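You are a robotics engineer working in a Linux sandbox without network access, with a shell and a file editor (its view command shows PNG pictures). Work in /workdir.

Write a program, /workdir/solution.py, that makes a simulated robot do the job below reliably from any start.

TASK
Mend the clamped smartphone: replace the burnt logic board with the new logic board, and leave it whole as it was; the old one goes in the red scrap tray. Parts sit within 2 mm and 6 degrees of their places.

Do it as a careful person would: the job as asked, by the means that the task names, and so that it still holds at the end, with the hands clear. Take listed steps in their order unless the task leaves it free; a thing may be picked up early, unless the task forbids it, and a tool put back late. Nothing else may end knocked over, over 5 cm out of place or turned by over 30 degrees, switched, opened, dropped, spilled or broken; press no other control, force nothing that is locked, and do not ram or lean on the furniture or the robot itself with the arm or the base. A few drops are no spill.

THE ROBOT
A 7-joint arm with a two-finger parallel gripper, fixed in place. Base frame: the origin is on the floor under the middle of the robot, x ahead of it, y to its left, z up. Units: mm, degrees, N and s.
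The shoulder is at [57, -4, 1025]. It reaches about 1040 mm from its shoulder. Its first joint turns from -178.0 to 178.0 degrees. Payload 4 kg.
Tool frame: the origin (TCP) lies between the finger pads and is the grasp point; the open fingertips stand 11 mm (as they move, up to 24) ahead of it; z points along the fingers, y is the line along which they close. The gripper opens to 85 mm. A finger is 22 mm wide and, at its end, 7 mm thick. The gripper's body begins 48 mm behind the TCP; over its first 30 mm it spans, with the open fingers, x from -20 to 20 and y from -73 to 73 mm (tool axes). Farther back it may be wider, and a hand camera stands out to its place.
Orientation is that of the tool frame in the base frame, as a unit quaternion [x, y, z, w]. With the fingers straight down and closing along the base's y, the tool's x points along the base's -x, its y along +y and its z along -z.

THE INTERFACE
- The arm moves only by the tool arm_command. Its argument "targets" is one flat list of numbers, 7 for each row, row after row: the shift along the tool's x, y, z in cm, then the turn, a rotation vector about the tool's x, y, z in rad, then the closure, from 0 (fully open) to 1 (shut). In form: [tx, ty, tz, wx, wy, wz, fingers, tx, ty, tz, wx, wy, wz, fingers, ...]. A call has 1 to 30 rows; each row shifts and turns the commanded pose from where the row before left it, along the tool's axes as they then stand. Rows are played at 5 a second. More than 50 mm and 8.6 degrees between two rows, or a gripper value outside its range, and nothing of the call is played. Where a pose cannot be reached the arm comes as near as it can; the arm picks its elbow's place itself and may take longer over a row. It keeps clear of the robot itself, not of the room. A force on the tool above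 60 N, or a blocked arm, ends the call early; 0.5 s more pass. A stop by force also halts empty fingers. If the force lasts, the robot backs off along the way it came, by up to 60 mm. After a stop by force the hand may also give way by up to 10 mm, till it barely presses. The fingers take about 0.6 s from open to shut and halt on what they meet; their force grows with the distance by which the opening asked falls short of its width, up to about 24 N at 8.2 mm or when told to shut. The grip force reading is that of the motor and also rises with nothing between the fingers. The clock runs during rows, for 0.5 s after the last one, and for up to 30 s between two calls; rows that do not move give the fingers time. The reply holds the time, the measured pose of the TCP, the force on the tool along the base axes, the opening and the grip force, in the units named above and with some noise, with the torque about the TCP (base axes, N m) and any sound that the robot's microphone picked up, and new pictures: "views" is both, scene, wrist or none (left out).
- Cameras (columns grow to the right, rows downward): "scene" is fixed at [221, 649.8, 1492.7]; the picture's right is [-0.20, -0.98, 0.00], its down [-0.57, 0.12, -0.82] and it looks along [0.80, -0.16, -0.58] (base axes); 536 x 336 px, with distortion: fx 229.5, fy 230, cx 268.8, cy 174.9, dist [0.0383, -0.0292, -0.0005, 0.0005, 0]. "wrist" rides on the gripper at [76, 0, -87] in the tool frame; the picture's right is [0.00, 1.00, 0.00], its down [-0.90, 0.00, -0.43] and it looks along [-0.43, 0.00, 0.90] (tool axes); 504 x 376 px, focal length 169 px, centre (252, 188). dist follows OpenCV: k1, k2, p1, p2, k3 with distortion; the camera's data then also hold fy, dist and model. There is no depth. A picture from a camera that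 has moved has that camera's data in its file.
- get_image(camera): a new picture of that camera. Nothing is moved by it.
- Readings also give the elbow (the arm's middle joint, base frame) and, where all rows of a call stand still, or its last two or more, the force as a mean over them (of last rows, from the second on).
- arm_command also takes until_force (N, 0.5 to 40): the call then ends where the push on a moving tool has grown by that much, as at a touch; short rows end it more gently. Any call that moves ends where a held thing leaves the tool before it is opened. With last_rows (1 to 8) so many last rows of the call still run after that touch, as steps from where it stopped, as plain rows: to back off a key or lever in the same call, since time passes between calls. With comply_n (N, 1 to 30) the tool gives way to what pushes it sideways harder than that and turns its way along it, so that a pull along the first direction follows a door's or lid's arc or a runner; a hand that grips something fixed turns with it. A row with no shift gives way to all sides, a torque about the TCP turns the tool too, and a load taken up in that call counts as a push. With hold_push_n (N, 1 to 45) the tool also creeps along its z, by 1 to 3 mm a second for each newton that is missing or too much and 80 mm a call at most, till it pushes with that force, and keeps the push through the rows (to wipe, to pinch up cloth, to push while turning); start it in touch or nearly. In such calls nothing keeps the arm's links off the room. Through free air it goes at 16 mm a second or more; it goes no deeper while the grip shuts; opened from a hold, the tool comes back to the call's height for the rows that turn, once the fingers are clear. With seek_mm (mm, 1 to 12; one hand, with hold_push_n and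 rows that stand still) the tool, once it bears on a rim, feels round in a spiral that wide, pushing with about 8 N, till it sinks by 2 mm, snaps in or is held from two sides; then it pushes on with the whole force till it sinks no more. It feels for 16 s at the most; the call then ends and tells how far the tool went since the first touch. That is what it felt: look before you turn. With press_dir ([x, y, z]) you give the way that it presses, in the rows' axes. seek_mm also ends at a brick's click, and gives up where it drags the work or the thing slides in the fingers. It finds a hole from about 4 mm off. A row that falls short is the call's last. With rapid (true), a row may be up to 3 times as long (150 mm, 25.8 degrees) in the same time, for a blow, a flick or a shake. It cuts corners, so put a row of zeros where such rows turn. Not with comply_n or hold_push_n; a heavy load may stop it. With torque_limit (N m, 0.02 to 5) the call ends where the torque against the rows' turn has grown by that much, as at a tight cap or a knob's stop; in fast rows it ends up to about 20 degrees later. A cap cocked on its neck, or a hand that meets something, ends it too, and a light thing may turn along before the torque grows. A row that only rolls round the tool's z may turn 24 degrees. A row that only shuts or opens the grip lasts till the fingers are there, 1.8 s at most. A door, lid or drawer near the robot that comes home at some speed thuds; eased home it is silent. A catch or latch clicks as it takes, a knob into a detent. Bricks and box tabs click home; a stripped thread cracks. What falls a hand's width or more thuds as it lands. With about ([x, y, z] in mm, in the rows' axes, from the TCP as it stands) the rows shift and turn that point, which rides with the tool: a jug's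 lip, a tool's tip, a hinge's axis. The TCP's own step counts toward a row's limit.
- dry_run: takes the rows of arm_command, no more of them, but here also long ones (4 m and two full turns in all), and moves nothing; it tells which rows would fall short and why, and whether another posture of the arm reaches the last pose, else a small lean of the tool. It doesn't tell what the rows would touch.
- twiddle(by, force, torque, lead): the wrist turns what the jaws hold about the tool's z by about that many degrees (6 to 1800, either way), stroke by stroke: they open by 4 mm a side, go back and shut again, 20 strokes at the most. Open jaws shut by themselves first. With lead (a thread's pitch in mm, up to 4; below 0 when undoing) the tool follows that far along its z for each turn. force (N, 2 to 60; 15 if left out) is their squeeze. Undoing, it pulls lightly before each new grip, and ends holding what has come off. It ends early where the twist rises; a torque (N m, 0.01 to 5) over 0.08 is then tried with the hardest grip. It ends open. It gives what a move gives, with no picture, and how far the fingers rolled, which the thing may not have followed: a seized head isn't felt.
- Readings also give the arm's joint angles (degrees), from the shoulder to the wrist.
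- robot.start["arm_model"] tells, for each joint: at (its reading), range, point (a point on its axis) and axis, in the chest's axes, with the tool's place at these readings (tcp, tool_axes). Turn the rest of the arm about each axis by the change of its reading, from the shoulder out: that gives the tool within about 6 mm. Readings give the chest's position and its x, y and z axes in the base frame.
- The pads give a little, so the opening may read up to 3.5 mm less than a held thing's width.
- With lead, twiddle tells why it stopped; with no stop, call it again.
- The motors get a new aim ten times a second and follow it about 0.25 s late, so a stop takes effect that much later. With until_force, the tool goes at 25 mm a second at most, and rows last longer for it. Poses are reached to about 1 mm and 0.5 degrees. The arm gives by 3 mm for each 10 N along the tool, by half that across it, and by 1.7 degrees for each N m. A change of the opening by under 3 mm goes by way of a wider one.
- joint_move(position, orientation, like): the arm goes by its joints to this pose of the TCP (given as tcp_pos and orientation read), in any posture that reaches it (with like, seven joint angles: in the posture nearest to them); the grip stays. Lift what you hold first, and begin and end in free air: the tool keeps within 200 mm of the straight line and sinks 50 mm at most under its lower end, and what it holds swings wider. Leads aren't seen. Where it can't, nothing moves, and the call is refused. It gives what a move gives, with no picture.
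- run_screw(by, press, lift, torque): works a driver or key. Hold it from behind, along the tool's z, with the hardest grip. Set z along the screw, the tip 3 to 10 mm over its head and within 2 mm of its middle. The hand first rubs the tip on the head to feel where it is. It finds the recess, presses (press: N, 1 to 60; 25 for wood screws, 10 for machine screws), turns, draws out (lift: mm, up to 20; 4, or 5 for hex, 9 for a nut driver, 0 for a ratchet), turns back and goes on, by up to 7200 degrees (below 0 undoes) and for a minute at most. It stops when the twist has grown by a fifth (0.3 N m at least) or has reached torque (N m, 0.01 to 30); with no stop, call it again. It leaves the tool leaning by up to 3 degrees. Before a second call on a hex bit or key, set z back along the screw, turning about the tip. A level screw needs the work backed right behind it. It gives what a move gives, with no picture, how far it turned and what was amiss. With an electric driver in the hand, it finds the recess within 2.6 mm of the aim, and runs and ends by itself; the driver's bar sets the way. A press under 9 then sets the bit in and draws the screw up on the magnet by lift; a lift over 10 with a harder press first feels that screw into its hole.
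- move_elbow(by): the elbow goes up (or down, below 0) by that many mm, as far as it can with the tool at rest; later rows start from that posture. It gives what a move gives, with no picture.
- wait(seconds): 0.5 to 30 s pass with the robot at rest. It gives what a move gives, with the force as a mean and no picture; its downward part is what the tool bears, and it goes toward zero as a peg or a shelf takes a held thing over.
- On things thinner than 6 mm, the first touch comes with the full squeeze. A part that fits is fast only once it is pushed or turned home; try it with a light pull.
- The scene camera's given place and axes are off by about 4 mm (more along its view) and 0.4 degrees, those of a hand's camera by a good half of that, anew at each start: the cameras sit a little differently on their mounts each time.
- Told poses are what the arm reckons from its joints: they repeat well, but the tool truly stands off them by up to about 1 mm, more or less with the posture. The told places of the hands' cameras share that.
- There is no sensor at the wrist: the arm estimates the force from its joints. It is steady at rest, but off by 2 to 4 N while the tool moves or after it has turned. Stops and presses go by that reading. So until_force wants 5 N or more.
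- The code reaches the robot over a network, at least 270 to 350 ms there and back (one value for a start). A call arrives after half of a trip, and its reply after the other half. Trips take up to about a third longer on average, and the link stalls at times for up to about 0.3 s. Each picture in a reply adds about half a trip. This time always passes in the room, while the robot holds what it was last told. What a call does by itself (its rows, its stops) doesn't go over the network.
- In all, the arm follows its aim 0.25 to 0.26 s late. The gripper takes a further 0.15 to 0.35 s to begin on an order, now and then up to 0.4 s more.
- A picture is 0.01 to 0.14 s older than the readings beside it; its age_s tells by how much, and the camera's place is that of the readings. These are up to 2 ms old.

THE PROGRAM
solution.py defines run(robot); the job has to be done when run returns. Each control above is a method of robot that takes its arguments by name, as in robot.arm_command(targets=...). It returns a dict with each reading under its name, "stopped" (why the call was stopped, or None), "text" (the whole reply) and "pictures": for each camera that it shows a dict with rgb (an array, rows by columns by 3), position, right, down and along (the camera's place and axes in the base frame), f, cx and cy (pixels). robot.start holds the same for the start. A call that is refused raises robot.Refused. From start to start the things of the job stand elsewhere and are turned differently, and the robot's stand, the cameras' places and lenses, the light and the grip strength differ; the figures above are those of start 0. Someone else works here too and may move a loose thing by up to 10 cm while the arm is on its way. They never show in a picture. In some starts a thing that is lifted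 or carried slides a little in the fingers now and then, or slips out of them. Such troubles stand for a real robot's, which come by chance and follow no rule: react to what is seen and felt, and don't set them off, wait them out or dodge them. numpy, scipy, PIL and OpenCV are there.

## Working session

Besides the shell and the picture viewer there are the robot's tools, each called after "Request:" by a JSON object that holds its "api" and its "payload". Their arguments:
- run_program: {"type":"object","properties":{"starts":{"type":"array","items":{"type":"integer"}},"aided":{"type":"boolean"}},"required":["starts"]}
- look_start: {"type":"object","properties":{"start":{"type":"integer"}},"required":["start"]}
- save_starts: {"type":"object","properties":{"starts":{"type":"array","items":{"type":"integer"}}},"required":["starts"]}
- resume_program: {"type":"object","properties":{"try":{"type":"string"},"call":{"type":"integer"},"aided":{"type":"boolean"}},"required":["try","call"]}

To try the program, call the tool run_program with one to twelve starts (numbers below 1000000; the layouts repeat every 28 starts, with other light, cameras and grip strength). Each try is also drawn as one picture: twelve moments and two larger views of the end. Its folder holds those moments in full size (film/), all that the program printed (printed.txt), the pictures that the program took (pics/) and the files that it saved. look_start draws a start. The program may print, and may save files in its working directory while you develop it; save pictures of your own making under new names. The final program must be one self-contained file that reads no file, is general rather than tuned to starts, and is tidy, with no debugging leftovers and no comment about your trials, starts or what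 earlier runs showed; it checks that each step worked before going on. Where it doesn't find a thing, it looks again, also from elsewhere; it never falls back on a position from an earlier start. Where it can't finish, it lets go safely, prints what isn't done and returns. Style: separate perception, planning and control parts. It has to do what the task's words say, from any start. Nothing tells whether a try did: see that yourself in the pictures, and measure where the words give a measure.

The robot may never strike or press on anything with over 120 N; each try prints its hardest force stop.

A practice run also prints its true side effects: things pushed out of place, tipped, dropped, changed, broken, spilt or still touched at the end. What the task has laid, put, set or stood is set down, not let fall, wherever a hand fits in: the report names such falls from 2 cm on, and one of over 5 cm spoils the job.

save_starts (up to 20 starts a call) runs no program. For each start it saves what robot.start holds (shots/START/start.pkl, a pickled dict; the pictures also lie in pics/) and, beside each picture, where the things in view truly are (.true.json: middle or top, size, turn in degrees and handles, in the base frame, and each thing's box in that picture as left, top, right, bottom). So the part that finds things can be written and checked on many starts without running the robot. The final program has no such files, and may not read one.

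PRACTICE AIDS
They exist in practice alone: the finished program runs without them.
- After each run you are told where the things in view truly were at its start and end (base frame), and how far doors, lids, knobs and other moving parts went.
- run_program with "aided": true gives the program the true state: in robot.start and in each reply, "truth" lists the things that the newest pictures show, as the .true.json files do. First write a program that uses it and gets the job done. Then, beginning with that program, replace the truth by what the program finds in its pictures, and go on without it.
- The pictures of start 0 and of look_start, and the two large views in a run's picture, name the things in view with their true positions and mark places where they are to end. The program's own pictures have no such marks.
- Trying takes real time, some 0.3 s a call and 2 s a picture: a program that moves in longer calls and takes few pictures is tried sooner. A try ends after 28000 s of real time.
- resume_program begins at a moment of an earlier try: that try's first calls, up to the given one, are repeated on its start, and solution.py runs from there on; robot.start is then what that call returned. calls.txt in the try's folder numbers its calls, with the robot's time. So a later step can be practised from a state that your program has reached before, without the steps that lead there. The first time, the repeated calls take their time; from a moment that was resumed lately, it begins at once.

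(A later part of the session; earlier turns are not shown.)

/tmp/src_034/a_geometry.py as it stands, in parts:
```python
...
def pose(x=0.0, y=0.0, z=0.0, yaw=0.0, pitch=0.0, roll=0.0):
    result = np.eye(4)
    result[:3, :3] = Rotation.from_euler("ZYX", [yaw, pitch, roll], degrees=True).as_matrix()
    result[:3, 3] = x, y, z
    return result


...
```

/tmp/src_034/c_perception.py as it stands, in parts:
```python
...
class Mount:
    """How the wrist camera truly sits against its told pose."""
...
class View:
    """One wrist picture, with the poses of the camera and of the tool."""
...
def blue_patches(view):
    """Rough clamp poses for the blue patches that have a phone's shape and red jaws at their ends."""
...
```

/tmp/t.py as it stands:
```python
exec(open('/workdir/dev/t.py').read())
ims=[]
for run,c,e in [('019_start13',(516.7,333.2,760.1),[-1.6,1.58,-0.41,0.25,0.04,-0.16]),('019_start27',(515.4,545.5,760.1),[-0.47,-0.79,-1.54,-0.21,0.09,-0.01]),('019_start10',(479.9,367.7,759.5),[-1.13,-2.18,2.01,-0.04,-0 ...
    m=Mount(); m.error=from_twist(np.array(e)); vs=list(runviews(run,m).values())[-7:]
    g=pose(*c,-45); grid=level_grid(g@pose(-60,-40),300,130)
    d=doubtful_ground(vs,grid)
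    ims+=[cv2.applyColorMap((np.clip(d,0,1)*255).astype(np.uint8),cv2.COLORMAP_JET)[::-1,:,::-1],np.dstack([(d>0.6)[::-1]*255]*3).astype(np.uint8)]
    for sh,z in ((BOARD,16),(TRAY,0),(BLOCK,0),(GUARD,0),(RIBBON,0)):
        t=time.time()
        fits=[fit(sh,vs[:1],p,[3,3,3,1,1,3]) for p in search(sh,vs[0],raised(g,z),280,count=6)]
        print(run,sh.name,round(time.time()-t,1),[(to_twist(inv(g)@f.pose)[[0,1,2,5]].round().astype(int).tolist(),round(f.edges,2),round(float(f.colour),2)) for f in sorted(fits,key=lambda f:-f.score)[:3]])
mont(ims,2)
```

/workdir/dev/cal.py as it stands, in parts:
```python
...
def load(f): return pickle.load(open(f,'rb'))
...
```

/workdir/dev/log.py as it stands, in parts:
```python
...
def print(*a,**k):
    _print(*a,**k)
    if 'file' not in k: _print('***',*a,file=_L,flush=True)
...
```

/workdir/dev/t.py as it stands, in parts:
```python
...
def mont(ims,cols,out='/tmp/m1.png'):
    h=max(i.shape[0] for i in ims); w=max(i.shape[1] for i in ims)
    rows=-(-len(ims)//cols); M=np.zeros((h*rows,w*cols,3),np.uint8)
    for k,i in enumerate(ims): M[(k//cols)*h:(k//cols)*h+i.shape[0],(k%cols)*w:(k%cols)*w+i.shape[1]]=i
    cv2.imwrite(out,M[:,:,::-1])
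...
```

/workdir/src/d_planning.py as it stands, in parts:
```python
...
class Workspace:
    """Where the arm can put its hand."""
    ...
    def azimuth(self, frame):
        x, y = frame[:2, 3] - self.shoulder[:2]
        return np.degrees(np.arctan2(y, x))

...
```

```bash
cd /workdir && cat src/c_perception.py; cat dev/log.py; cat dev/ed.py; cat dev/show.sh; cat dev/sum.py; cat dev/t.py; ls; ls dev
```

```text
# =============================================================================
# Perception
# =============================================================================

class Mount:
    """How the wrist camera truly sits against its told pose."""

    def __init__(self):
        self.error = np.eye(4)


class View:
    """One wrist picture, with the poses of the camera and of the tool."""

    def __init__(self, picture, tool, opening, mount):
        self.rgb, self.tool, self.mount = picture["rgb"], tool, mount
        self.focal = picture["f"]
        self.centre = np.array([picture["cx"], picture["cy"]]) - 0.5
        left, _, right = np.linalg.svd(np.column_stack([picture[k] for k in ("right", "down", "along")]))
        self.told = pose(*apply(tool, CAMERA_IN_TOOL))
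        self.told[:3, :3] = left @ right
        self.shade = blur(np.sqrt(self.rgb.astype(np.float32) + 10), 0.6)
        self.clear = self._clear_of_fingers(opening)

    @property
    def camera(self):
        return self.told @ self.mount.error

    def project(self, points, camera=None):
        local = apply(inv(self.camera if camera is None else camera), points)
        return local[..., :2] / np.maximum(local[..., 2:], 1.0) * self.focal + self.centre

    def on_plane(self, pixels, z, camera=None):
        """Where the rays of these pixels meet the level plane at height z."""
        camera = self.camera if camera is None else camera
        flat = (np.asarray(pixels, float) - self.centre) / self.focal
        rays = np.concatenate([flat, np.ones(flat.shape[:-1] + (1,))], -1) @ camera[:3, :3].T
        return camera[:3, 3] + rays * ((z - camera[2, 3]) / np.minimum(rays[..., 2], -1e-3))[..., None]

    def shows(self, pixels):
        return sample(self.clear, pixels, cv2.INTER_NEAREST) > 0

    def top_view(self, grid):
        """The picture laid on a level grid of points, and where it is valid."""
        pixels = self.project(grid)
        magnification = np.minimum(*(np.linalg.norm(np.gradient(pixels, axis=a), axis=-1) for a in (0, 1)))
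        return sample(self.rgb, pixels, cv2.INTER_CUBIC), self.shows(pixels) & (magnification > 0.3)

    def _clear_of_fingers(self, opening):
        height, width = self.rgb.shape[:2]
        mask = np.zeros((height, width), np.uint8)
        mask[2:int(0.765 * height), 2:-2] = 1
        tip = fingertip(opening) + 1
        for side in (-1, 1):
            near, far, outer = self.project(apply(self.tool, [
                [FINGER_HALF_WIDTH + 1, side * (opening / 2 - 0.7), tip],
                [-FINGER_HALF_WIDTH, side * (opening / 2 - 0.7), tip],
                [FINGER_HALF_WIDTH + 1, side * (opening / 2 + 9), tip]]))
            outline = [outer, near, far, (far[0], height), outer + (side * width, height), outer + (side * width, 0.6 * width)]
            cv2.fillPoly(mask, [np.round(outline).astype(np.int32)], 0)
        return mask


def sample(image, pixels, method=cv2.INTER_LINEAR):
    """The image's values at pixel positions given in an array of any shape."""
    pixels = np.clip(np.asarray(pixels, np.float32), -1e4, 1e4)
    table = pixels if pixels.ndim == 3 else pixels.reshape(1, -1, 2)
    values = cv2.remap(image, table, None, method)
    return values.reshape(pixels.shape[:-1] + image.shape[2:])


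def blur(image, sigma):
    return cv2.GaussianBlur(image, (0, 0), sigma)


def level_grid(frame, half_x, half_y, step=1.0):
    """Points on the xy plane of a frame, as rows (y) and columns (x)."""
    x, y = np.meshgrid(np.arange(-half_x, half_x + 0.1, step), np.arange(-half_y, half_y + 0.1, step))
    return apply(frame, np.stack([x, y, np.zeros_like(x)], -1))


# How far a thing may be off its expected pose: x, y, z in mm and three turns in degrees.
LYING = (3, 3, 0.01, 0.01, 0.01, 3)
LYING_AT_ANY_HEIGHT = (4, 4, 6, 0.01, 0.01, 4)
ANYHOW = (4, 4, 6, 6, 6, 4)
HELD = (0.5, 0.3, 0.2, 0.2, 0.3, 0.5)
SLID = (5, 0.7, 3, 1.5, 8, 3)


@dataclass
class Fit:
    """A thing's pose and the evidence for it, each from 0 to 1."""
    shape: Shape
    pose: np.ndarray
    edges: float
    colour: float
    seen: float

    @property
    def good(self):
        """Enough evidence for a thing that is expected at this place."""
        return self.seen > 0.4 and self.edges > 0.6 and self.edges + self.colour / 2 > 0.9

    @property
    def sure(self):
        """Enough evidence for a thing that could be anywhere."""
        return self.good and self.colour > 0.6 and self.edges + self.colour > 1.5

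    @property
    def score(self):
        """A rank among rival fits; a pattern of colours counts for more than a plain colour."""
        return (self.edges + (0.25 if self.shape.plain else 0.6) * self.colour) * min(1.0, self.seen / 0.7)


@dataclass
class Matches:
    """For each edge point of a shape, the nearest clear edge in a picture."""
    pixels: np.ndarray
    across: np.ndarray
    offset: np.ndarray
    strength: np.ndarray
    visible: np.ndarray


def edge_matches(shape, frame, view, reach):
    """Pair the shape's edge points with the picture's edges up to reach pixels away."""
    start = view.project(apply(frame, shape.points))
    along = view.project(apply(frame, shape.points + 0.5 * np.cross([0, 0, 1], shape.normals))) - start
    along /= np.maximum(np.linalg.norm(along, axis=1, keepdims=True), 1e-6)
    across = along[:, ::-1] * [-1, 1]
    rows = np.arange(len(start))

    steps = np.arange(-reach - 1.5, reach + 1.51, 0.25)
    line = start[:, None] + steps[None, :, None] * across[:, None]
    strips = np.stack([sample(view.shade, line + d * along[:, None]) for d in (-1, 0, 1)])
    profile = strips.mean(0)
    slope = np.linalg.norm(profile[:, 4:] - profile[:, :-4], axis=-1)
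    steps = steps[2:-2]
    before, here, after = slope[:, :-2], slope[:, 1:-1], slope[:, 2:]
    peaks = (here >= before) & (here > after)
    merit = peaks * np.sqrt(here) * np.exp(-0.5 * (steps[1:-1] / (0.7 * reach)) ** 2)
    best = np.argmax(merit, axis=1)
    b, h, a = before[rows, best], here[rows, best], after[rows, best]
    offset = steps[1:-1][best] + 0.125 * (b - a) / np.minimum(b - 2 * h + a, -1e-6)
    sideways = np.linalg.norm(strips[2] - strips[0], axis=-1)[rows, best + 3] / 2
    strength = ramp(h, 0.2, 0.7) * ramp(h / (sideways + 0.02), 1.2, 2.5) * peaks[rows, best]
    visible = view.shows(start + 1.5 * across) & view.shows(start - 1.5 * across)
    return Matches(start + offset[:, None] * across, across, offset, strength, visible)


def fit(shape, views, guess, slack, reaches=(4, 3, 2, 1.5, 1.2), pivot=0.0, start=(0, 0, 0, 0, 0, 0)):
    """Refine a pose by laying the shape's edges on those of the pictures.

    slack tells by how much the thing may be off the guess: three shifts along
    its own axes, and three turns about the point at x = pivot.
    """
    slack, twist = np.asarray(slack, float), np.asarray(start, float)
    before, after = guess @ pose(pivot), pose(-pivot)
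    for reach in reaches:
        matches = [edge_matches(shape, before @ from_twist(twist) @ after, view, reach) for view in views]

        def misfit(candidate):
            points = apply(before @ from_twist(candidate) @ after, shape.points)
            return np.concatenate([np.sum((view.project(points) - m.pixels) * m.across, axis=1)
                                   for view, m in zip(views, matches)])

        trust = np.concatenate([shape.weights * m.strength * m.visible for m in matches]) / 0.7 ** 2
        error = misfit(twist)
        jacobian = np.column_stack([(misfit(twist + 0.01 * unit) - error) / 0.01 for unit in np.eye(6)])
        change = np.zeros(6)
        for _ in range(6):
            weights = trust / (1 + ((error + jacobian @ change) / (0.3 * reach)) ** 2)
            normal = jacobian.T @ (weights[:, None] * jacobian) + np.diag(slack ** -2)
            change = -np.linalg.solve(normal, jacobian.T @ (weights * error) + twist * slack ** -2)
        twist = twist + change
    return assess(shape, views, before @ from_twist(twist) @ after)


def best_of(fits):
    """The fit with the most evidence, or None if none is good."""
    return max((f for f in fits if f.good), key=lambda f: f.score, default=None)


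def colour_evidence(shape, view, frame):
    """How well the picture's colours fit the shape's, whatever the light; None if too few show."""
    pixels = view.project(apply(frame, shape.spots))
    shown = view.shows(pixels)
    seen, wanted, weights = sample(view.rgb, pixels)[shown], shape.spot_colours[shown], shape.spot_weights[shown]
    if weights.sum() < 0.3 * shape.spot_weights.sum():
        return None
    if not np.ptp(wanted, axis=0).any():
        return ramp(tint(seen, shape.colour).mean(), 0, 0.35)
    a, b = (np.log(colours + 20.0) for colours in (seen, wanted))
    a, b = ((c - np.average(c, axis=0, weights=weights)) * np.sqrt(weights / weights.sum())[:, None] for c in (a, b))
    return np.sum(a * b) / np.sqrt((np.sum(a * a) + 0.01) * np.sum(b * b))


def assess(shape, views, frame):
    """The evidence that the thing lies at this pose."""
    found = total = 0.0
    seen = np.zeros(len(shape.points), bool)
    for view in views:
        m = edge_matches(shape, frame, view, 1.5)
        found += np.sum(shape.weights * m.visible * m.strength * (abs(m.offset) < 0.9))
        total += np.sum(shape.weights * m.visible)
        seen |= m.visible
    colours = [c for c in (colour_evidence(shape, view, frame) for view in views) if c is not None]
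    return Fit(shape, frame, found / max(total, 1.0), np.mean(colours) if colours else 0.0,
               np.average(seen, weights=shape.weights))


def as_seen(shape, view, frame):
    """The shape with its points moved onto this picture's edges, to follow a held part by."""
    m = edge_matches(shape, frame, view, 1.5)
    keep = m.visible & (m.strength > 0.5) & (abs(m.offset) < 1.3)
    if keep.sum() < 30:
        return shape
    points = view.on_plane(m.pixels, shape.points[:, 2], inv(frame) @ view.camera)
    edges = np.c_[points, shape.normals[:, :2], shape.weights][keep]
    return Shape(shape.name, shape.size, shape.face, shape.paint, [edges])


def follow(shape, view, guess, pivot):
    """The pose of a held part: the guess, unless the picture clearly shows that it has slid."""
    steady = fit(shape, [view], guess, HELD, reaches=(1.5, 1.2), pivot=pivot)
    if steady.edges < 0.85:
        slid = best_of(fit(shape, [view], guess, SLID, reaches=(3, 2, 1.5, 1.2), pivot=pivot, start=(x, 0, 0, 0, pitch, 0))
                       for x in (0, -3, 3, -6, 6, -10, 10) for pitch in (0, -6, 6, -14, 14, -26, 26))
        if slid and slid.edges > steady.edges + 0.15:
            return slid.pose
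    return steady.pose if steady.good and apart(steady.pose, guess) > 0.4 else guess


def search_map(shape, view, grid):
    """Edge direction (at twice its angle, so that its sign drops out) and colour, from above."""
    rgb, valid = view.top_view(grid)
    shade = blur(np.sqrt(rgb.astype(np.float32) + 10), 0.8)
    dx, dy = (cv2.Sobel(shade, cv2.CV_32F, *order, scale=1 / 8) for order in ((1, 0), (0, 1)))
    cosine, sine = (dx * dx - dy * dy).sum(-1), (2 * dx * dy).sum(-1)
    norm = np.hypot(cosine, sine) + 0.06
    layers = np.dstack([cosine / norm, sine / norm, tint(rgb, shape.colour)])
    return layers * cv2.erode(valid.astype(np.uint8), np.ones((5, 5)))[..., None]


def search_template(shape, yaw):
    half = int(shape.radius) + 3
    template = np.zeros((2 * half + 1, 2 * half + 1, 3), np.float32)
    turn = pose(yaw=yaw)
    normals = shape.normals @ turn[:3, :3].T
    angle = 2 * np.arctan2(normals[:, 1], normals[:, 0])
    share = shape.weights / shape.weights.sum()
    for points, layer, values in ((shape.points, 0, share * np.cos(angle)),
                                  (shape.points, 1, share * np.sin(angle)),
                                  (shape.coloured, 2, 0.5 / len(shape.coloured))):
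        x, y = np.round(apply(turn, points)[:, :2] + half).astype(int).T
        np.add.at(template[..., layer], (y, x), values)
    return blur(template, 0.7)


def search(shape, view, around, radius, turn=180, count=4):
    """Rough poses of a level thing within radius mm and turn degrees of a pose, best first."""
    half = int(radius) + int(shape.radius) + 3
    layers = search_map(shape, view, level_grid(raised(around, shape.face), half, half))
    step = min(5.0, 180 / shape.radius)
    yaws = np.arange(-turn, turn + 0.1, step)
    scores = np.stack([cv2.matchTemplate(layers, search_template(shape, yaw), cv2.TM_CCORR) for yaw in yaws])
    poses = []
    for _ in range(count):
        k, y, x = np.unravel_index(np.argmax(scores), scores.shape)
        if scores[k, y, x] < 0.3:
            break
        poses.append(around @ pose(x - int(radius), y - int(radius), yaw=yaws[k]))
        scores[abs(wrap(yaws - yaws[k])) < 25, max(0, y - 10):y + 11, max(0, x - 10):x + 11] = 0
    return poses


def sightings(shape, view, around, radius):
    """Fits of a thing that may lie anywhere near a pose, turned any way and not quite level."""
    return [fit(shape, [view], guess, ANYHOW) for guess in search(shape, view, around, radius, count=3)]


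def blue_patches(view):
    """Rough clamp poses for the blue patches that have a phone's shape and red jaws at their ends."""
    mask = ((tint(view.rgb, "blue") > 0.5) & (view.clear > 0)).astype(np.uint8)
    mask = cv2.morphologyEx(mask, cv2.MORPH_OPEN, np.ones((2, 2)))
    red = cv2.dilate(tint(view.rgb, "red"), np.ones((5, 5)))
    eye = view.camera[:3, 3]
    found = []
    for contour in cv2.findContours(mask, cv2.RETR_EXTERNAL, cv2.CHAIN_APPROX_NONE)[0]:
        if cv2.contourArea(contour) < 80:
            continue
        outline = (view.on_plane(contour[:, 0], eye[2] - 100) - eye)[:, :2].astype(np.float32)
        middle, (length, width), yaw = cv2.minAreaRect(outline)
        if length < width:
            length, width, yaw = width, length, yaw + 90
        if not 1.5 < length / max(width, 1e-3) < 2.7 or cv2.contourArea(cv2.convexHull(outline)) < 0.75 * length * width:
            continue
        scale = SHELL.size[0] / length
        top = pose(*(eye + scale * np.r_[middle, -100]), yaw)
        jaws = [sample(red, view.project(apply(top, [[end * x, y, -5] for x in (64, 68) for y in (-10, 0, 10)]))).max()
                for end in (-1, 1)]
        if max(jaws) > 0.4 and 80 < 100 * scale < 800:
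            found.append((sum(jaws) + min(scale, 5) / 5, raised(top, -CLAMP_SIZE[2])))
    return [frame for _, frame in sorted(found, key=lambda item: -item[0])]


def bench_texture(view, grid):
    """The fine grain of the picture laid on the bench, and where it is valid."""
    rgb, valid = view.top_view(grid)
    grey = np.log(cv2.cvtColor(rgb, cv2.COLOR_RGB2GRAY).astype(np.float32) + 10)
    weight = valid.astype(np.float32)
    fine, coarse = (blur(grey * weight, sigma) / np.maximum(blur(weight, sigma), 1e-3) for sigma in (0.8, 4))
    return (fine - coarse) * weight, valid


def match_patch(first, second, y, x, half, reach):
    """Where a patch of the first image lies in the second, or None."""
    outer = half + reach
    scores = cv2.matchTemplate(second[y - outer:y + outer + 1, x - outer:x + outer + 1],
                               first[y - half:y + half + 1, x - half:x + half + 1], cv2.TM_CCOEFF_NORMED)
    row, column = np.unravel_index(scores.argmax(), scores.shape)
    if scores[row, column] < 0.65 or min(row, column) == 0 or max(row, column) == 2 * reach:
        return None
    s = scores[row - 1:row + 2, column - 1:column + 2]
    cross = (s[2, 2] + s[0, 0] - s[2, 0] - s[0, 2]) / 4
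    curvature = np.array([[s[1, 2] + s[1, 0] - 2 * s[1, 1], cross], [cross, s[2, 1] + s[0, 1] - 2 * s[1, 1]]])
    if np.linalg.eigvalsh(curvature).max() > -0.04:
        return None
    fraction = -np.linalg.solve(curvature, [(s[1, 2] - s[1, 0]) / 2, (s[2, 1] - s[0, 1]) / 2])
    return np.array([x + column - reach, y + row - reach]) + fraction


def bench_matches(views, bench, reach, half=12):
    """Pixels of the same bench spots, for each pair of views."""
    grid = level_grid(bench, 240, 170)
    textures = []
    for view in views:
        grain, valid = bench_texture(view, grid)
        rgb = view.top_view(grid)[0]
        valid &= (rgb[..., 0] > rgb[..., 2]) & (tint(rgb, "red") < 0.5)
        textures.append((grain, cv2.erode(valid.astype(np.uint8), np.ones((2 * half + 1,) * 2)) > 0))
    border = half + reach
    spots = [(y, x) for y in range(border, grid.shape[0] - border, 18) for x in range(border, grid.shape[1] - border, 18)]
    pairs = []
    for i, (first, first_valid) in enumerate(textures):
        for j, (second, second_valid) in enumerate(textures[:i]):
            hits = [((x, y), match_patch(first, second, y, x, half, reach))
                    for y, x in spots if first_valid[y, x] and second_valid[y, x]]
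            hits = np.array([hit for hit in hits if hit[1] is not None])
            if len(hits):
                places = apply(bench, np.dstack([hits - [240, 170], np.zeros(hits.shape[:2])]))
                pairs.append((i, j, views[i].project(places[:, 0]), views[j].project(places[:, 1])))
    return pairs


def calibrate(views, bench, felt=False):
    """Find the camera's mounting error from the bench's grain; return the bench's height, or None.

    If the given bench's height has been felt, it is taken as it is.
    """
    mount = views[0].mount
    unknowns = np.r_[to_twist(mount.error), bench[2, 3], np.zeros(3 * len(views))]
    for reach in (10, 5):
        pairs = bench_matches(views, at_height(bench, unknowns[6]), reach)
        if sum(len(pair[2]) for pair in pairs) < 60:
            return None

        def misfit(x):
            stand_off = x[7:].reshape(-1, 3)
            cameras = [pose(*d) @ view.told @ from_twist(x) for view, d in zip(views, stand_off)]
            z = bench[2, 3] if felt else x[6]
            errors = [views[j].project(views[i].on_plane(a, z, cameras[i]), cameras[j]) - b for i, j, a, b in pairs]
            return np.r_[np.concatenate(errors).ravel(), x[:3] / 30, x[3:6] / 3, x[6] - z, stand_off.ravel() / 2]

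        for loss, scale in (("soft_l1", 0.3), ("cauchy", 0.25)):
            solution = least_squares(misfit, unknowns, loss=loss, f_scale=scale, max_nfev=25)
            unknowns = solution.x
        mount.error = from_twist(unknowns)
    return unknowns[6] if np.median(abs(solution.fun)) < 0.35 else None


def doubtful_ground(views, grid):
    """Where the pictures, laid on the bench, disagree: things stand there, or the bench has ended."""
    textures = [bench_texture(view, grid) for view in views]
    mismatch, count = np.zeros(grid.shape[:2]), np.zeros(grid.shape[:2])
    for i, (first, first_valid) in enumerate(textures):
        for second, second_valid in textures[:i]:
            both = cv2.erode((first_valid & second_valid).astype(np.uint8), np.ones((9, 9)))
            mismatch += both * blur((first - second) ** 2, 3) / (blur(first ** 2 + second ** 2, 3) + 0.015 ** 2)
            count += both
    return blur(np.where(count > 0, mismatch / np.maximum(count, 1), 1.0), 3)




# ---- development logging
import pickle as _pk, sys as _sys, time as _time
np.set_printoptions(suppress=True,precision=1,linewidth=200)
_L=open('log.txt','w'); _S={'n':0,'job':None}; _R=[]
def _log(*a): print(*a,file=_L,flush=True)
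def _rel(T):
    j=_S['job']
    return to_twist(T if j is None or j.clamp is None else inv(j.clamp)@T)
def _where():
    f=_sys._getframe(2); out=[]
    while f and len(out)<3:
        if f.f_code.co_name not in ('move','lift','look','swing','<genexpr>','<listcomp>','w','best_of'): out.append(f.f_code.co_name)
        f=f.f_back
    return '<'.join(out[:2])
_take=Arm.take
def _take2(self,reply):
    _take(self,reply); j=_S['job']; C=np.eye(4) if j is None or j.clamp is None else j.clamp
    T=inv(C)@self.tool; tipc=apply(T,[0,0,fingertip(self.opening)])
    heard=[l for l in reply['text'].splitlines() if l.startswith('heard')]
    s=f"#{_S['n']} t{reply['t']} {_where()} tip{tipc[:2]} low{self.lowest-C[2,3]:.1f} y{heading(T):.0f} p{np.degrees(np.arcsin(T[2,0])):.1f} w{self.opening} F{np.round(reply['ft_force']).astype(int)} {(reply['stopped'] or '')[:60]} {heard or ''}"
    if abs(np.degrees(np.arcsin(T[2,0])))>28 or abs(wrap(heading(T)-180))>60 or 'look_from' in s: s+=f" J{np.round(reply['joint angles']).astype(int)} r{self.workspace.roll(self.tool):.0f} b{self.workspace.bend(self.tool):.0f}"
    if 'short' in reply['text']: s+=' SHORT '+[l for l in reply['text'].splitlines() if 'short' in l][0][:200]
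    if 'pictures' in reply and 'wrist' in reply['pictures']:
        p=reply['pictures']['wrist']; s+=f" PIC off{np.array(p['position'])-apply(self.tool,CAMERA_IN_TOOL)}"
        _R.append((_S['n'],{k:v for k,v in p.items() if k!='rgb'},self.tool.copy(),self.opening,self.mount.error.copy(),C.copy(),reply.get('truth')))
        _pk.dump(_R,open('views.pkl','wb'))
        for t in reply.get('truth') or []:
            if j and j.held and t['name']==j.held.name and 'centre' in t: s+=f" TRUE{apply(inv(self.tool@j.held.in_hand),t['centre'])-[0,0,j.held.shape.size[2]/2+0]} {wrap(t['yaw']-heading(self.tool@j.held.in_hand)):.0f} tilt{t.get('tilt')}/{tilt(self.tool@j.held.in_hand):.0f}"
    _log(s); _S['n']+=1
Arm.take=_take2
_fit=fit
def fit(shape,views,guess,slack,*a,**k):
    f=_fit(shape,views,guess,slack,*a,**k)
    if 'start' not in k and 'sightings' not in _where() and (f.edges>0.6 or slack is not ANYHOW): _log(f"      fit {shape.name[-6:]} {_where()} n{len(views)} {_rel(f.pose)} d{to_twist(inv(guess)@f.pose)} e{f.edges:.2f} c{f.colour:.2f} s{f.seen:.2f}")
    return f
_init=Job.__init__
def _init2(self,robot): _init(self,robot); _S['job']=self
Job.__init__=_init2
_ch=Job.check_hold
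def _ch2(self,part):
    _ch(self,part); _log('      in hand vs nominal',to_twist(part.held_by.tool(np.eye(4))@part.in_hand))
Job.check_hold=_ch2
_sv=Job.survey
def _sv2(self,r):
    _sv(self,r); _log('      mount',to_twist(self.arm.mount.error).round(2).tolist(),'clamp',to_twist(self.clamp))
Job.survey=_sv2
_print=print
def print(*a,**k):
    _print(*a,**k)
    if 'file' not in k: _print('***',*a,file=_L,flush=True)
_cg=Job.choose_grip
def _cg2(self,part,failed,to_fit):
    g=_cg(self,part,failed,to_fit); _log("      grip",part.name,"DOWN"*part.face_down,_rel(part.place),(g.x,g.z,g.pitch,g.yaw),'overlap %.1f'%g.overlap(part.place,self.solids(part))); return g
Job.choose_grip=_cg2
_tr=Job.transfer
def _tr2(self,part,deliver):
    _pk.dump(dict(job={k:getattr(self,k) for k in ('clamp','tray','block')},plan=self.plan.__dict__,space=self.space.__dict__,left=len(self.steps),
        parts=[{k:getattr(p,k) for k in ('face_down','place','lost','seat')} for p in self.parts],mount=self.arm.mount.error,aim=self.arm.aim,asked=self.arm.asked_opening,n=_S['n']),open(f"state_{_S['n']-1}.pkl",'wb'))
    return _tr(self,part,deliver)
Job.transfer=_tr2
def _resume(robot,file):
    s=_pk.load(open('/workdir/runs/'+file,'rb')); Workspace.__init__=lambda self,start:self.__dict__.update({'upper_arm':421.,'forearm':314.3},**s['space'])
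    job=Job(robot); job.__dict__.update(s['job']); job.plan=BenchPlan.__new__(BenchPlan); job.plan.__dict__.update(s['plan'])
    for p,d in zip(job.parts,s['parts']): p.__dict__.update(d)
    job.steps=job.steps[-s['left']:]; job.arm.mount.error=s['mount']; job.arm.aim=s['aim']; job.arm.asked_opening=s['asked']; _S['n']=s['n']
    return job
def _truth(job,name):
    for t in job.arm.reply.get('truth') or []:
        if t['name']==name and 'centre' in t: return f"{apply(inv(job.clamp),t['centre'])} yaw{wrap(t['yaw']-heading(job.clamp)):.0f} tilt{t['tilt']}"
_fa=Job.find_again
def _fa2(self,part):
    r=_fa(self,part); _log('      found',part.name,'DOWN'*part.face_down,_rel(part.place),'truth',_truth(self,part.name)); return r
Job.find_again=_fa2
def sub(f,a,b):
    f='/workdir/src/'+f; s=open(f).read(); assert s.count(a)==1,(f,a,s.count(a)); open(f,'w').write(s.replace(a,b))
def between(f,a,b,new):
    f='/workdir/src/'+f; s=open(f).read(); assert s.count(a)==1,(f,a,s.count(a)); i=s.index(a); j=s.index(b,i+1) if b else len(s); open(f,'w').write(s[:i]+new+s[j:])
A,B,C,D,E,F='a_geometry.py b_shapes.py c_perception.py d_planning.py e_arm.py f_job.py'.split()
#!/bin/bash
# usage: show.sh run from to
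awk -v a="$2" -v b="$3" '/^#/{n=substr($1,2)+0} n>=a&&n<=b' /workdir/runs/$1/log.txt | sed 's/stopped in row \([0-9]*\): the force on the tool changed by as much a\?/TOUCH\1/; s/PIC off\[[^]]*\]//; s/<_ch2//; s/<_sv2//; s/  */ /g; s/\[ /[/g; s/-0\.\([] ]\)/0\1/g; s/\.\([] ]\)/\1/g' | cut -c1-${W:-170}
import sys,re,glob
for pat in sys.argv[1:]:
  for d in sorted(glob.glob(f'/workdir/runs/{pat}*'),key=lambda s:(s.split('_start')[0],int(s.split('start')[1]))):
    L=open(d+'/log.txt').read().splitlines(); out=[]; n=0; push=0; cur=[]; low=1
    for l in L:
        if l.startswith('#'):
            n=int(l.split()[0][1:]); t=l.split()[1]
            if 'install<' in l and 'PIC' in l and 'let_go' not in l: push+=1
            if 'set_opening<let_go' in l: cur.append('@'+','.join(str(round(float(x))) for x in re.search(r'tip\[([^]]*)\]',l).group(1).split()))
            if 'look_from<look_for' in l: cur.append('L')
        elif 'in hand' in l:
            v=[float(x) for x in re.search(r'\[(.*)\]',l).group(1).split()]
            if abs(v[0])>1.5 or abs(v[1])>1.2 or abs(v[2])>1.3 or max(map(abs,v[3:]))>2:
                s=f'H{v}'.replace(' ','')
                if not any(c.split(':')[-1][:4]==s[:4] for c in cur): cur.append(f'#{n}:'+s)
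        elif l.startswith('*** done'):
            out.append(l.split()[-2 if l.endswith('off') else -1][:5]+(f'x{push}' if push>1 else '')+' '+' '.join(c for c in cur if not (c[0]=='@' and push and c is cur[-1]))); push=0; cur=[]
        elif l.startswith('***'): cur.append(f'#{n}!'+l[4:70].replace('the fingers did not come down on the ground beside','NOGROUND').replace('it slipped out of the fingers','SLIP'))
    print(d.split('/')[-1],t,' | '.join(o.strip() for o in out),' '.join(cur))
"""offline helpers"""
import sys,pickle,json,glob,time,os
_src=''.join(open(f).read() for f in sorted(glob.glob('/workdir/src/*.py')))
exec(compile(_src,'src','exec'))
np.set_printoptions(suppress=True,precision=2,linewidth=170)
CAMT=np.eye(4); CAMT[:3,:3]=np.column_stack([[0,1,0],[-0.9026,0,-0.4305],[-0.4305,0,0.9026]]); CAMT[:3,3]=[76,0,-87]
def mkview(pic,opening,mount,tool=None):
    v=View(pic,np.eye(4),0,mount) if tool is None else None
    return View(pic,v.told@inv(CAMT) if tool is None else tool,opening,mount)
def lv(f,opening,mount):
    r=pickle.load(open(f if f.endswith('pkl') else f'/workdir/runs/{f}.pkl','rb')); v=mkview(r['pictures']['wrist'],opening,mount); v.truth=r.get('truth'); v.name=f; return v
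def draw(view,items,scale=3,crop=None,mask=True):
    im=cv2.resize(view.rgb,None,fx=scale,fy=scale,interpolation=cv2.INTER_CUBIC)
    if mask:
        for c in cv2.findContours(cv2.resize(view.clear,None,fx=scale,fy=scale,interpolation=cv2.INTER_NEAREST),cv2.RETR_LIST,cv2.CHAIN_APPROX_SIMPLE)[0]: cv2.polylines(im,[c],True,(0,255,255),1)
    allp=[]
    for shape,fr in items:
        m=edge_matches(shape,fr,view,1.5); P,off,st,vis=shape.points,m.offset,m.strength,m.visible
        px=view.project(apply(fr,P)); allp.append(px)
        for p,o,s,w in zip(px,off,st,vis):
            if w: cv2.circle(im,tuple(np.round(((p+0.5)*scale-0.5)*4).astype(int)),5,(0,255,0) if abs(o)<0.9 and s>0.5 else (255,0,255),-1,cv2.LINE_AA,2)
    if crop and allp:
        c=np.concatenate(allp); c=(c.min(0)+c.max(0))/2*scale; h=crop//2
        im=cv2.copyMakeBorder(im,h,h,h,h,cv2.BORDER_CONSTANT); x,y=np.clip(c.astype(int),0,[im.shape[1]-2*h,im.shape[0]-2*h]); im=im[y:y+2*h,x:x+2*h]
    return im
def mont(ims,cols,out='/tmp/m1.png'):
    h=max(i.shape[0] for i in ims); w=max(i.shape[1] for i in ims)
    rows=-(-len(ims)//cols); M=np.zeros((h*rows,w*cols,3),np.uint8)
    for k,i in enumerate(ims): M[(k//cols)*h:(k//cols)*h+i.shape[0],(k%cols)*w:(k%cols)*w+i.shape[1]]=i
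    cv2.imwrite(out,M[:,:,::-1])
def fs(f): return f'{to_twist(f.pose)} e{f.edges:.2f} c{f.colour:.2f} s{f.seen:.2f}'
M0=Mount(); M0.error=from_twist(np.array([0.595,0.55,-3.65,-0.026,0.074,-0.09]))
def runviews(run,mount,openings=None):
    out={}
    for f in sorted(glob.glob(f'/workdir/runs/{run}/pics/*_wrist.png')):
        pic=json.load(open(f[:-3]+'json')); pic['rgb']=cv2.imread(f)[:,:,::-1].copy(); n=int(os.path.basename(f).split('_')[0])
        v=mkview(pic,(openings or {}).get(n,85),mount); v.name=n; v.pic=pic; out[n]=v
    return out
def logviews(run):
    """views of a logged run, by call number"""
    R=pickle.load(open(f'/workdir/runs/{run}/views.pkl','rb')); files=sorted(glob.glob(f'/workdir/runs/{run}/pics/*_wrist.png'),key=lambda f:int(os.path.basename(f).split('_')[0])); out={}
    m=Mount(); m.error=R[-1][4]
    for (n,p,tool,op,me,C,tr),f in zip(R,files):
        p=dict(p); p['rgb']=cv2.imread(f)[:,:,::-1].copy(); v=View(p,tool,op,m); v.truth=tr; v.name=n; v.opening=op; out[n]=v
    return out,R[-1][5]
dev
pics
runs
shots
solution.py
src
start0
build.sh
cal.py
data.py
e1.py
e2.py
e3.py
e4.py
e5.py
e6.py
e7.py
e8.py
e9.py
ed.py
edges.py
evalfit.py
flip.py
lib.py
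log.py
meas.py
plans.py
show.sh
slides.py
sum.py
survey.py
t.py
v.py
x.py
x1.py
```

```bash
cd /workdir && ls runs | tail -15; W=250 dev/show.sh 034_start36 0 20; cat runs/034_start36/printed.txt; cat runs/034_start36/calls.txt | head -20
```

```text
033_start25
033_start26
033_start27
034_start18
034_start25
034_start27
034_start28
034_start29
034_start30
034_start31
034_start32
034_start33
034_start34
034_start35
034_start36
#0 t0.0 __init__<__init__ tip[-5.4 460 ] low1011.5 y-180 p0.1 w85.2 F[0 0 0] 
#1 t1.3 find_phone<work tip[-5.5 459.2] low1113.6 y-180 p0.1 w85.2 F[-2 0 0] 
#2 t6.6 unfold<find_phone tip[5 389.3] low1088.1 y98 p25.2 w85.2 F[-1 -2 -1] J[80 -7 -15 108 -3 54 4] r0 b54
#3 t7.8 find_phone<work tip[4.6 388.9] low1088.5 y98 p24.7 w85.2 F[-1 -2 0] J[80 -7 -15 107 -4 55 4] r-0 b55 
#4 t10.9 find_phone<work tip[-62.7 369.7] low1089.1 y108 p24.8 w85.2 F[-2 -2 0] J[122 -8 12 108 3 55 -3] r-0 b55 SHORT out of reach, approached as far as the arm can: row 3 (row 3: the arm would meet the robot's body; short by 32.0 mm and 5.0 degrees
*** stopped: the arm fell short of a pose
*** not done: take the back shell off; take the board guard off; take the ribbon connector off; put the burnt logic board in the scrap tray; fit the new logic board; fit the ribbon connector; fit the board guard; fit the back shell
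#5 t12.5 withdraw<run tip[-63 370] low1123.6 y108 p24.8 w85.2 F[0 -2 1] J[121 -8 11 102 2 61 -2] r-0 b61 SHORT out of reach, approached as far as the arm can: row 3 (row 3: the arm would meet the robot's body; short by 18.0 mm and 0.0 degrees)
*** the hand could not be withdrawn: the arm fell short of a pose
stopped: the arm fell short of a pose
not done: take the back shell off; take the board guard off; take the ribbon connector off; put the burnt logic board in the scrap tray; fit the new logic board; fit the ribbon connector; fit the board guard; fit the back shell
the hand could not be withdrawn: the arm fell short of a pose
1 1.3 s arm_command
2 6.6 s joint_move
3 7.8 s arm_command
4 10.9 s arm_command
5 12.5 s arm_command
```

```bash
cd /workdir && python3 dev/sum.py 034; cat dev/data.py | head -40; ls shots | head -50
```

```text
034_start18 t368.1 shell @-39,-86 | guard @76,-85 | conne @-91,73 | tray @163,-19 | board | conne | guard | shell 
034_start25 t446.8 shell @-50,-86 | guard @-270,-23 | conne @113,-65 | tray @162,-22 | board #109:H[-1.3,0.0,-0.6,0.4,3.9,0.4] #110:H[-0.8,-0.1,-0.5,0.4,3.8,0.3] | conne | guard L L @-261,23 | shell 
034_start27 t503.6 shell @-46,-87 | guard @76,-87 | conne @-195,-103 | tray @163,-18 | board | conne | guardx2 #174!board guard: SLIP L L #186!board guard: SLIP L L @72,-79 | shell 
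034_start28 t383.1 shell @-260,-69 | guard @-59,-87 | conne @61,-71 | tray @164,-19 | board | conne | guard | shell 
034_start29 t385.1 shell #27!back shell: SLIP L L | guard @-3,-87 | conne @-42,-102 | tray #87:H[0.0,0.2,-2.4,0.2,8.8,1.6] @164,-18 | board | conne | guard | shell 
034_start30 t495.6 shell @-180,-47 | guard @7,-87 | conne @-34,-101 | tray @162,-18 | boardx2 | conne #146!ribbon connector: SLIP L L | guard | shell #211!back shell: SLIP L L @-180,-47 
034_start31 t406.8 shell @-181,-35 | guard @-60,-87 | conne @62,-72 | tray @162,-17 | board | conne | guard | shell L L 
034_start32 t448.3 shell @-149,99 | guard #52!board guard: SLIP L L | conne @68,-72 | tray @163,-18 | board | conne | guard @-76,-94 | shell 
034_start33 t476.9 shell @-181,-50 | guard @-54,-87 | conne @68,-71 | tray @161,-18 | boardx2 #119!new logic board: it is no longer between the fingers L L @-278,27 | conne | guard | shell 
034_start34 t385.1 shell @-180,-47 | guard @-54,-87 | conne @68,-71 | tray #88!burnt logic board: the fingers closed to 54.8 mm @164,-17 | board | conne | guard | shell 
034_start35 t334.9 shell @-48,-87 | guard @48,-84 | conne #70!ribbon connector: SLIP L L @-227,-92 | tray @163,-21 #126!new logic board: it is no longer between the fingers L L L L L L #134!stopped: the logic board was not found #134!not done: fit the new logic board; fit the ribbon connector; fit t
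034_start36 t12.5  #4!stopped: the arm fell short of a pose #4!not done: take the back shell off; take the board guard off; take  #5!the hand could not be withdrawn: the arm fell short of a pose
"""dataset of (view, thing, pose) from aided runs"""
exec(open('/workdir/dev/t.py').read())
NAMES={'back shell':'SHELL','board guard':'GUARD','ribbon connector':'RIBBON','burnt logic board':'BURNT_BOARD','new logic board':'BOARD','red scrap tray':'TRAY'}
def shape_of(n): return globals().get(NAMES[n],BOARD)
def runs(*pats): return [os.path.basename(d) for p in pats for d in sorted(glob.glob(f'/workdir/runs/{p}*')) if os.path.exists(d+'/views.pkl')]
def lines(run): return {int(l.split()[0][1:]):l for l in open(f'/workdir/runs/{run}/log.txt') if l.startswith('#')}
def truepose(t,C):
    s=shape_of(t['name']); c=t['centre']
    return pose(c[0],c[1],c[2]-s.size[2]/2-760+C[2,3],t['yaw'])
def samples(run,kinds=('sight<','let_go<','look_from<look_for','set_opening<pick')):
    V,C=logviews(run); L=lines(run)
    for n,v in V.items():
        kind=[k for k in kinds if k in L[n]]
        if not kind: continue
        T={t['name']:t for t in v.truth or [] if t['name'] in NAMES and 'centre' in t and t['name']!='red scrap tray'}
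        for name,t in T.items():
            if t.get('tilt',0)>1: continue
            p=truepose(t,C); rel=apply(inv(C),p[:3,3])
            covered=any(o is not t and np.hypot(*(np.array(o['centre'][:2])-t['centre'][:2]))<60 and o['centre'][2]>t['centre'][2]+0.5 for o in T.values())
            if covered: continue
            if kind[0]!='look_from<look_for' and np.linalg.norm(p[:2,3]-apply(v.tool,[0,0,22])[:2])>50: continue
            if np.linalg.norm(p[:3,3]-v.camera[:3,3])>260: continue
            yield run,n,kind[0],name,v,p,rel
0
1
10
11
12
13
14
15
16
17
18
19
2
20
21
22
23
24
25
26
27
28
29
3
30
31
32
33
34
35
36
37
38
39
4
5
6
7
8
9
```

```bash
cd /workdir && ls runs/034_start36 runs/034_start36/pics shots/36 shots/36/pics; cat > /tmp/a.py <<'E'
exec(open('/workdir/dev/t.py').read())
import glob
ims=[cv2.imread(f)[:,:,::-1] for f in ['shots/36/pics/000_scene.png','shots/36/pics/000_wrist.png']]
mont(ims,2)
for s in range(40):
    st=pickle.load(open(f'shots/{s}/start.pkl','rb'))
    sp=Workspace(st)
    T=pose(*st['tcp_pos']); T[:3,:3]=Rotation.from_quat(st['orientation']).as_matrix()
    tr=json.load(open(glob.glob(f'shots/{s}/pics/000_scene.true.json')[0]))
    if s==0: print(tr, st.keys())
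    things=tr if isinstance(tr,list) else tr.get('things')
    sh=[t for t in things if t['name']=='back shell']
    v=View(st['pictures']['wrist'],T,85,Mount())
    c=blue_patches(v)
    sc=st['pictures']['scene']
    print(s,'tool az %.0f r %.0f z %.0f'%(sp.azimuth(T),np.hypot(*(T[:2,3]-sp.shoulder[:2])),T[2,3]), 'sh',sp.shoulder,'phone az', [round(sp.azimuth(pose(*t['centre']))) for t in sh],[t['centre'] for t in sh],len(c), np.round(sc['position']),np.round(sc['along'],2))
E
python3 /tmp/a.py
```

```text
runs/034_start36:
calls.txt
film
film.png
log.txt
pics
printed.txt
solution.py
views.pkl

runs/034_start36/pics:
000_scene.json
000_scene.png
000_wrist.json
000_wrist.png
004_wrist.json
004_wrist.png
005_wrist.json
005_wrist.png

shots/36:
pics
start.pkl

shots/36/pics:
000_scene.json
000_scene.png
000_scene.true.json
000_wrist.json
000_wrist.png
000_wrist.true.json
{'time_s': 0.0, 'things': [{'name': 'new logic board', 'centre': [463.0, 555.0, 779.0], 'size': [36.0, 51.0, 5.0], 'yaw': -60.0, 'tilt': 0, 'foot_top_z': [776.0, 781.0], 'box': [273, 327, 295, 353]}, {'name': 'back shell', 'centre': [551.0, 439.0, 784.0], 'size': [122.0, 58.0, 9.0], 'yaw': -45.0, 'tilt': 0, 'foot_top_z': [780.0, 788.0], 'box': [298, 276, 332, 320]}, {'name': 'red scrap tray', 'top': [662.0, 306.0, 764.0], 'size': [84.0, 104.0], 'yaw': -45.0}]} dict_keys(['stopped', 'text', 't', 'tcp_pos', 'orientation', 'ft_force', 'wrist_torque', 'gripper_width', 'grasp_force', 'joint angles', 'elbow', 'chest position', 'chest axes', 'pictures', 'arm_model'])
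0 tool az 8 r 401 z 1086 sh [  59.9    0.1 1024.8] phone az [42] [[551.0, 439.0, 784.0]] 1 [ 221.  650. 1493.] [ 0.8  -0.16 -0.58]
1 tool az 96 r 378 z 1083 sh [  60.     0.  1024.7] phone az [50] [[481.0, 509.0, 784.0]] 1 [ 399. -499. 1493.] [-0.49  0.79 -0.36]
2 tool az 85 r 367 z 1101 sh [  60.    -0.1 1024.8] phone az [46] [[516.0, 474.0, 784.0]] 1 [ 400.  500. 1492.] [ 0.15 -0.3  -0.94]
3 tool az 69 r 434 z 1038 sh [  59.9    0.1 1024.8] phone az [37] [[551.0, 368.0, 784.0]] 1 [  50.  650. 1492.] [ 0.4  -0.41 -0.82]
4 tool az 6 r 400 z 1044 sh [  60.     0.  1024.8] phone az [37] [[551.0, 368.0, 784.0]] 1 [  51. -650. 1333.] [ 0.82  0.37 -0.44]
5 tool az 72 r 438 z 1071 sh [  59.9    0.  1024.8] phone az [41] [[481.0, 368.0, 784.0]] 1 [ 220. -649. 1333.] [-0.13  0.88 -0.46]
6 tool az 75 r 417 z 1006 sh [  59.8    0.  1024.8] phone az [37] [[552.0, 368.0, 784.0]] 0 [ 400.  649. 1333.] [ 0.19 -0.65 -0.74]
7 tool az 57 r 424 z 1076 sh [  60.2    0.  1024.9] phone az [46] [[516.0, 474.0, 784.0]] 1 [ 400.  649. 1332.] [-0.41 -0.42 -0.81]
8 tool az 82 r 476 z 1037 sh [  60.1    0.  1024.8] phone az [50] [[481.0, 509.0, 784.0]] 1 [ 220. -649. 1333.] [ 0.24  0.82 -0.52]
9 tool az 54 r 422 z 1089 sh [  60.2    0.  1024.8] phone az [51] [[445.0, 474.0, 784.0]] 1 [  50.  649. 1333.] [ 0.26 -0.67 -0.7 ]
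10 tool az 59 r 427 z 1019 sh [  59.9    0.1 1024.9] phone az [41] [[481.0, 368.0, 784.0]] 1 [  50.  649. 1493.] [-0.   -0.69 -0.73]
11 tool az 5 r 484 z 1015 sh [  60.1    0.  1024.7] phone az [46] [[516.0, 474.0, 784.0]] 0 [ 220. -649. 1492.] [-0.28  0.64 -0.72]
12 tool az 77 r 409 z 1047 sh [  60.    -0.1 1024.9] phone az [46] [[516.0, 474.0, 784.0]] 1 [ 220.  650. 1492.] [ 0.01 -0.42 -0.91]
13 tool az -3 r 400 z 1044 sh [  60.1    0.  1024.8] phone az [36] [[516.0, 332.0, 784.0]] 1 [  50.  649. 1493.] [ 0.41 -0.66 -0.63]
14 tool az 93 r 456 z 1016 sh [  59.8    0.  1024.8] phone az [50] [[481.0, 509.0, 784.0]] 0 [ 400.  500. 1492.] [-0.3  -0.15 -0.94]
15 tool az 1 r 398 z 1032 sh [  60.    -0.2 1024.8] phone az [46] [[516.0, 474.0, 784.0]] 1 [ 221.  650. 1493.] [ 0.68 -0.17 -0.72]
16 tool az 86 r 367 z 1090 sh [  60.2    0.1 1024.8] phone az [41] [[481.0, 368.0, 784.0]] 1 [ 401. -649. 1493.] [ 0.48  0.75 -0.45]
17 tool az 64 r 431 z 1070 sh [  60.     0.  1024.9] phone az [55] [[410.0, 509.0, 784.0]] 1 [ 400. -649. 1333.] [-0.36  0.81 -0.47]
18 tool az 64 r 431 z 1085 sh [  60.    -0.2 1024.7] phone az [46] [[481.0, 438.0, 784.0]] 1 [  50.  649. 1332.] [-0.04 -0.5  -0.86]
19 tool az 37 r 435 z 1073 sh [  59.8    0.  1024.8] phone az [46] [[481.0, 438.0, 784.0]] 1 [  51.  650. 1493.] [ 0.81  0.09 -0.58]
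20 tool az -5 r 400 z 1087 sh [  59.9    0.1 1024.7] phone az [41] [[516.0, 403.0, 784.0]] 2 [ 221.  500. 1492.] [ 0.49 -0.26 -0.83]
21 tool az 19 r 486 z 1092 sh [  60.1   -0.1 1024.9] phone az [51] [[445.0, 474.0, 784.0]] 2 [ 221.  650. 1333.] [ 0.56 -0.41 -0.72]
22 tool az 57 r 423 z 1046 sh [  60.     0.  1024.9] phone az [55] [[445.0, 545.0, 784.0]] 0 [  51.  649. 1333.] [ 0.54 -0.45 -0.71]
23 tool az 50 r 418 z 1092 sh [  60.    -0.1 1024.7] phone az [41] [[516.0, 403.0, 784.0]] 1 [ 401. -649. 1333.] [ 0.5   0.7  -0.52]
24 tool az 3 r 484 z 1005 sh [  60.     0.1 1025. ] phone az [46] [[516.0, 474.0, 784.0]] 0 [  51. -649. 1333.] [ 0.62  0.5  -0.61]
25 tool az 41 r 413 z 1098 sh [  60.    -0.1 1024.8] phone az [46] [[516.0, 474.0, 784.0]] 1 [ 400. -649. 1333.] [-0.14  0.97 -0.21]
26 tool az 7 r 393 z 1111 sh [  60.1   -0.1 1024.8] phone az [46] [[445.0, 403.0, 784.0]] 2 [  50. -499. 1333.] [ 0.12  0.95 -0.3 ]
27 tool az 72 r 353 z 1097 sh [  60.2   -0.1 1024.8] phone az [50] [[516.0, 545.0, 784.0]] 0 [ 401. -649. 1493.] [ 0.45  0.87 -0.2 ]
28 tool az 8 r 413 z 1088 sh [  60.1    0.2 1024.9] phone az [42] [[552.0, 438.0, 784.0]] 1 [ 221.  650. 1492.] [ 0.52 -0.42 -0.75]
29 tool az 4 r 417 z 1078 sh [  60.2    0.  1024.9] phone az [50] [[481.0, 509.0, 784.0]] 2 [ 221.  649. 1332.] [ 0.53 -0.43 -0.74]
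30 tool az 57 r 340 z 1106 sh [  60.    -0.2 1024.8] phone az [46] [[516.0, 474.0, 784.0]] 0 [ 400.  649. 1332.] [-0.2  -0.57 -0.8 ]
31 tool az 68 r 434 z 1018 sh [  59.9   -0.1 1024.6] phone az [37] [[551.0, 368.0, 784.0]] 1 [ 400.  500. 1332.] [-0.18 -0.33 -0.93]
32 tool az 12 r 401 z 1030 sh [  60.     0.1 1024.9] phone az [37] [[551.0, 368.0, 784.0]] 1 [ 400.  500. 1492.] [ 0.34 -0.33 -0.88]
33 tool az 26 r 405 z 1079 sh [  60.     0.  1024.7] phone az [41] [[481.0, 368.0, 784.0]] 1 [  51. -650. 1493.] [ 0.88  0.44 -0.17]
34 tool az 20 r 380 z 1025 sh [  60.     0.  1024.8] phone az [37] [[551.0, 368.0, 784.0]] 0 [  50. -649. 1333.] [-0.18  0.92 -0.34]
35 tool az 58 r 421 z 1017 sh [  59.9    0.1 1024.6] phone az [46] [[516.0, 474.0, 784.0]] 0 [  51. -649. 1493.] [ 0.74  0.63 -0.24]
36 tool az 98 r 465 z 1023 sh [  60.     0.  1024.8] phone az [50] [[481.0, 509.0, 784.0]] 0 [ 400. -499. 1493.] [-0.16  0.94 -0.31]
37 tool az 31 r 375 z 1111 sh [  59.9    0.1 1024.8] phone az [51] [[445.0, 474.0, 784.0]] 1 [  50. -499. 1493.] [ 0.18  0.92 -0.36]
38 tool az 43 r 414 z 1083 sh [  60.    -0.2 1024.7] phone az [41] [[481.0, 368.0, 784.0]] 1 [  50. -649. 1333.] [ 0.13  0.99 -0.05]
39 tool az 91 r 423 z 1006 sh [  60.     0.  1024.7] phone az [46] [[516.0, 474.0, 784.0]] 0 [ 220.  649. 1332.] [-0.09 -0.53 -0.84]
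```

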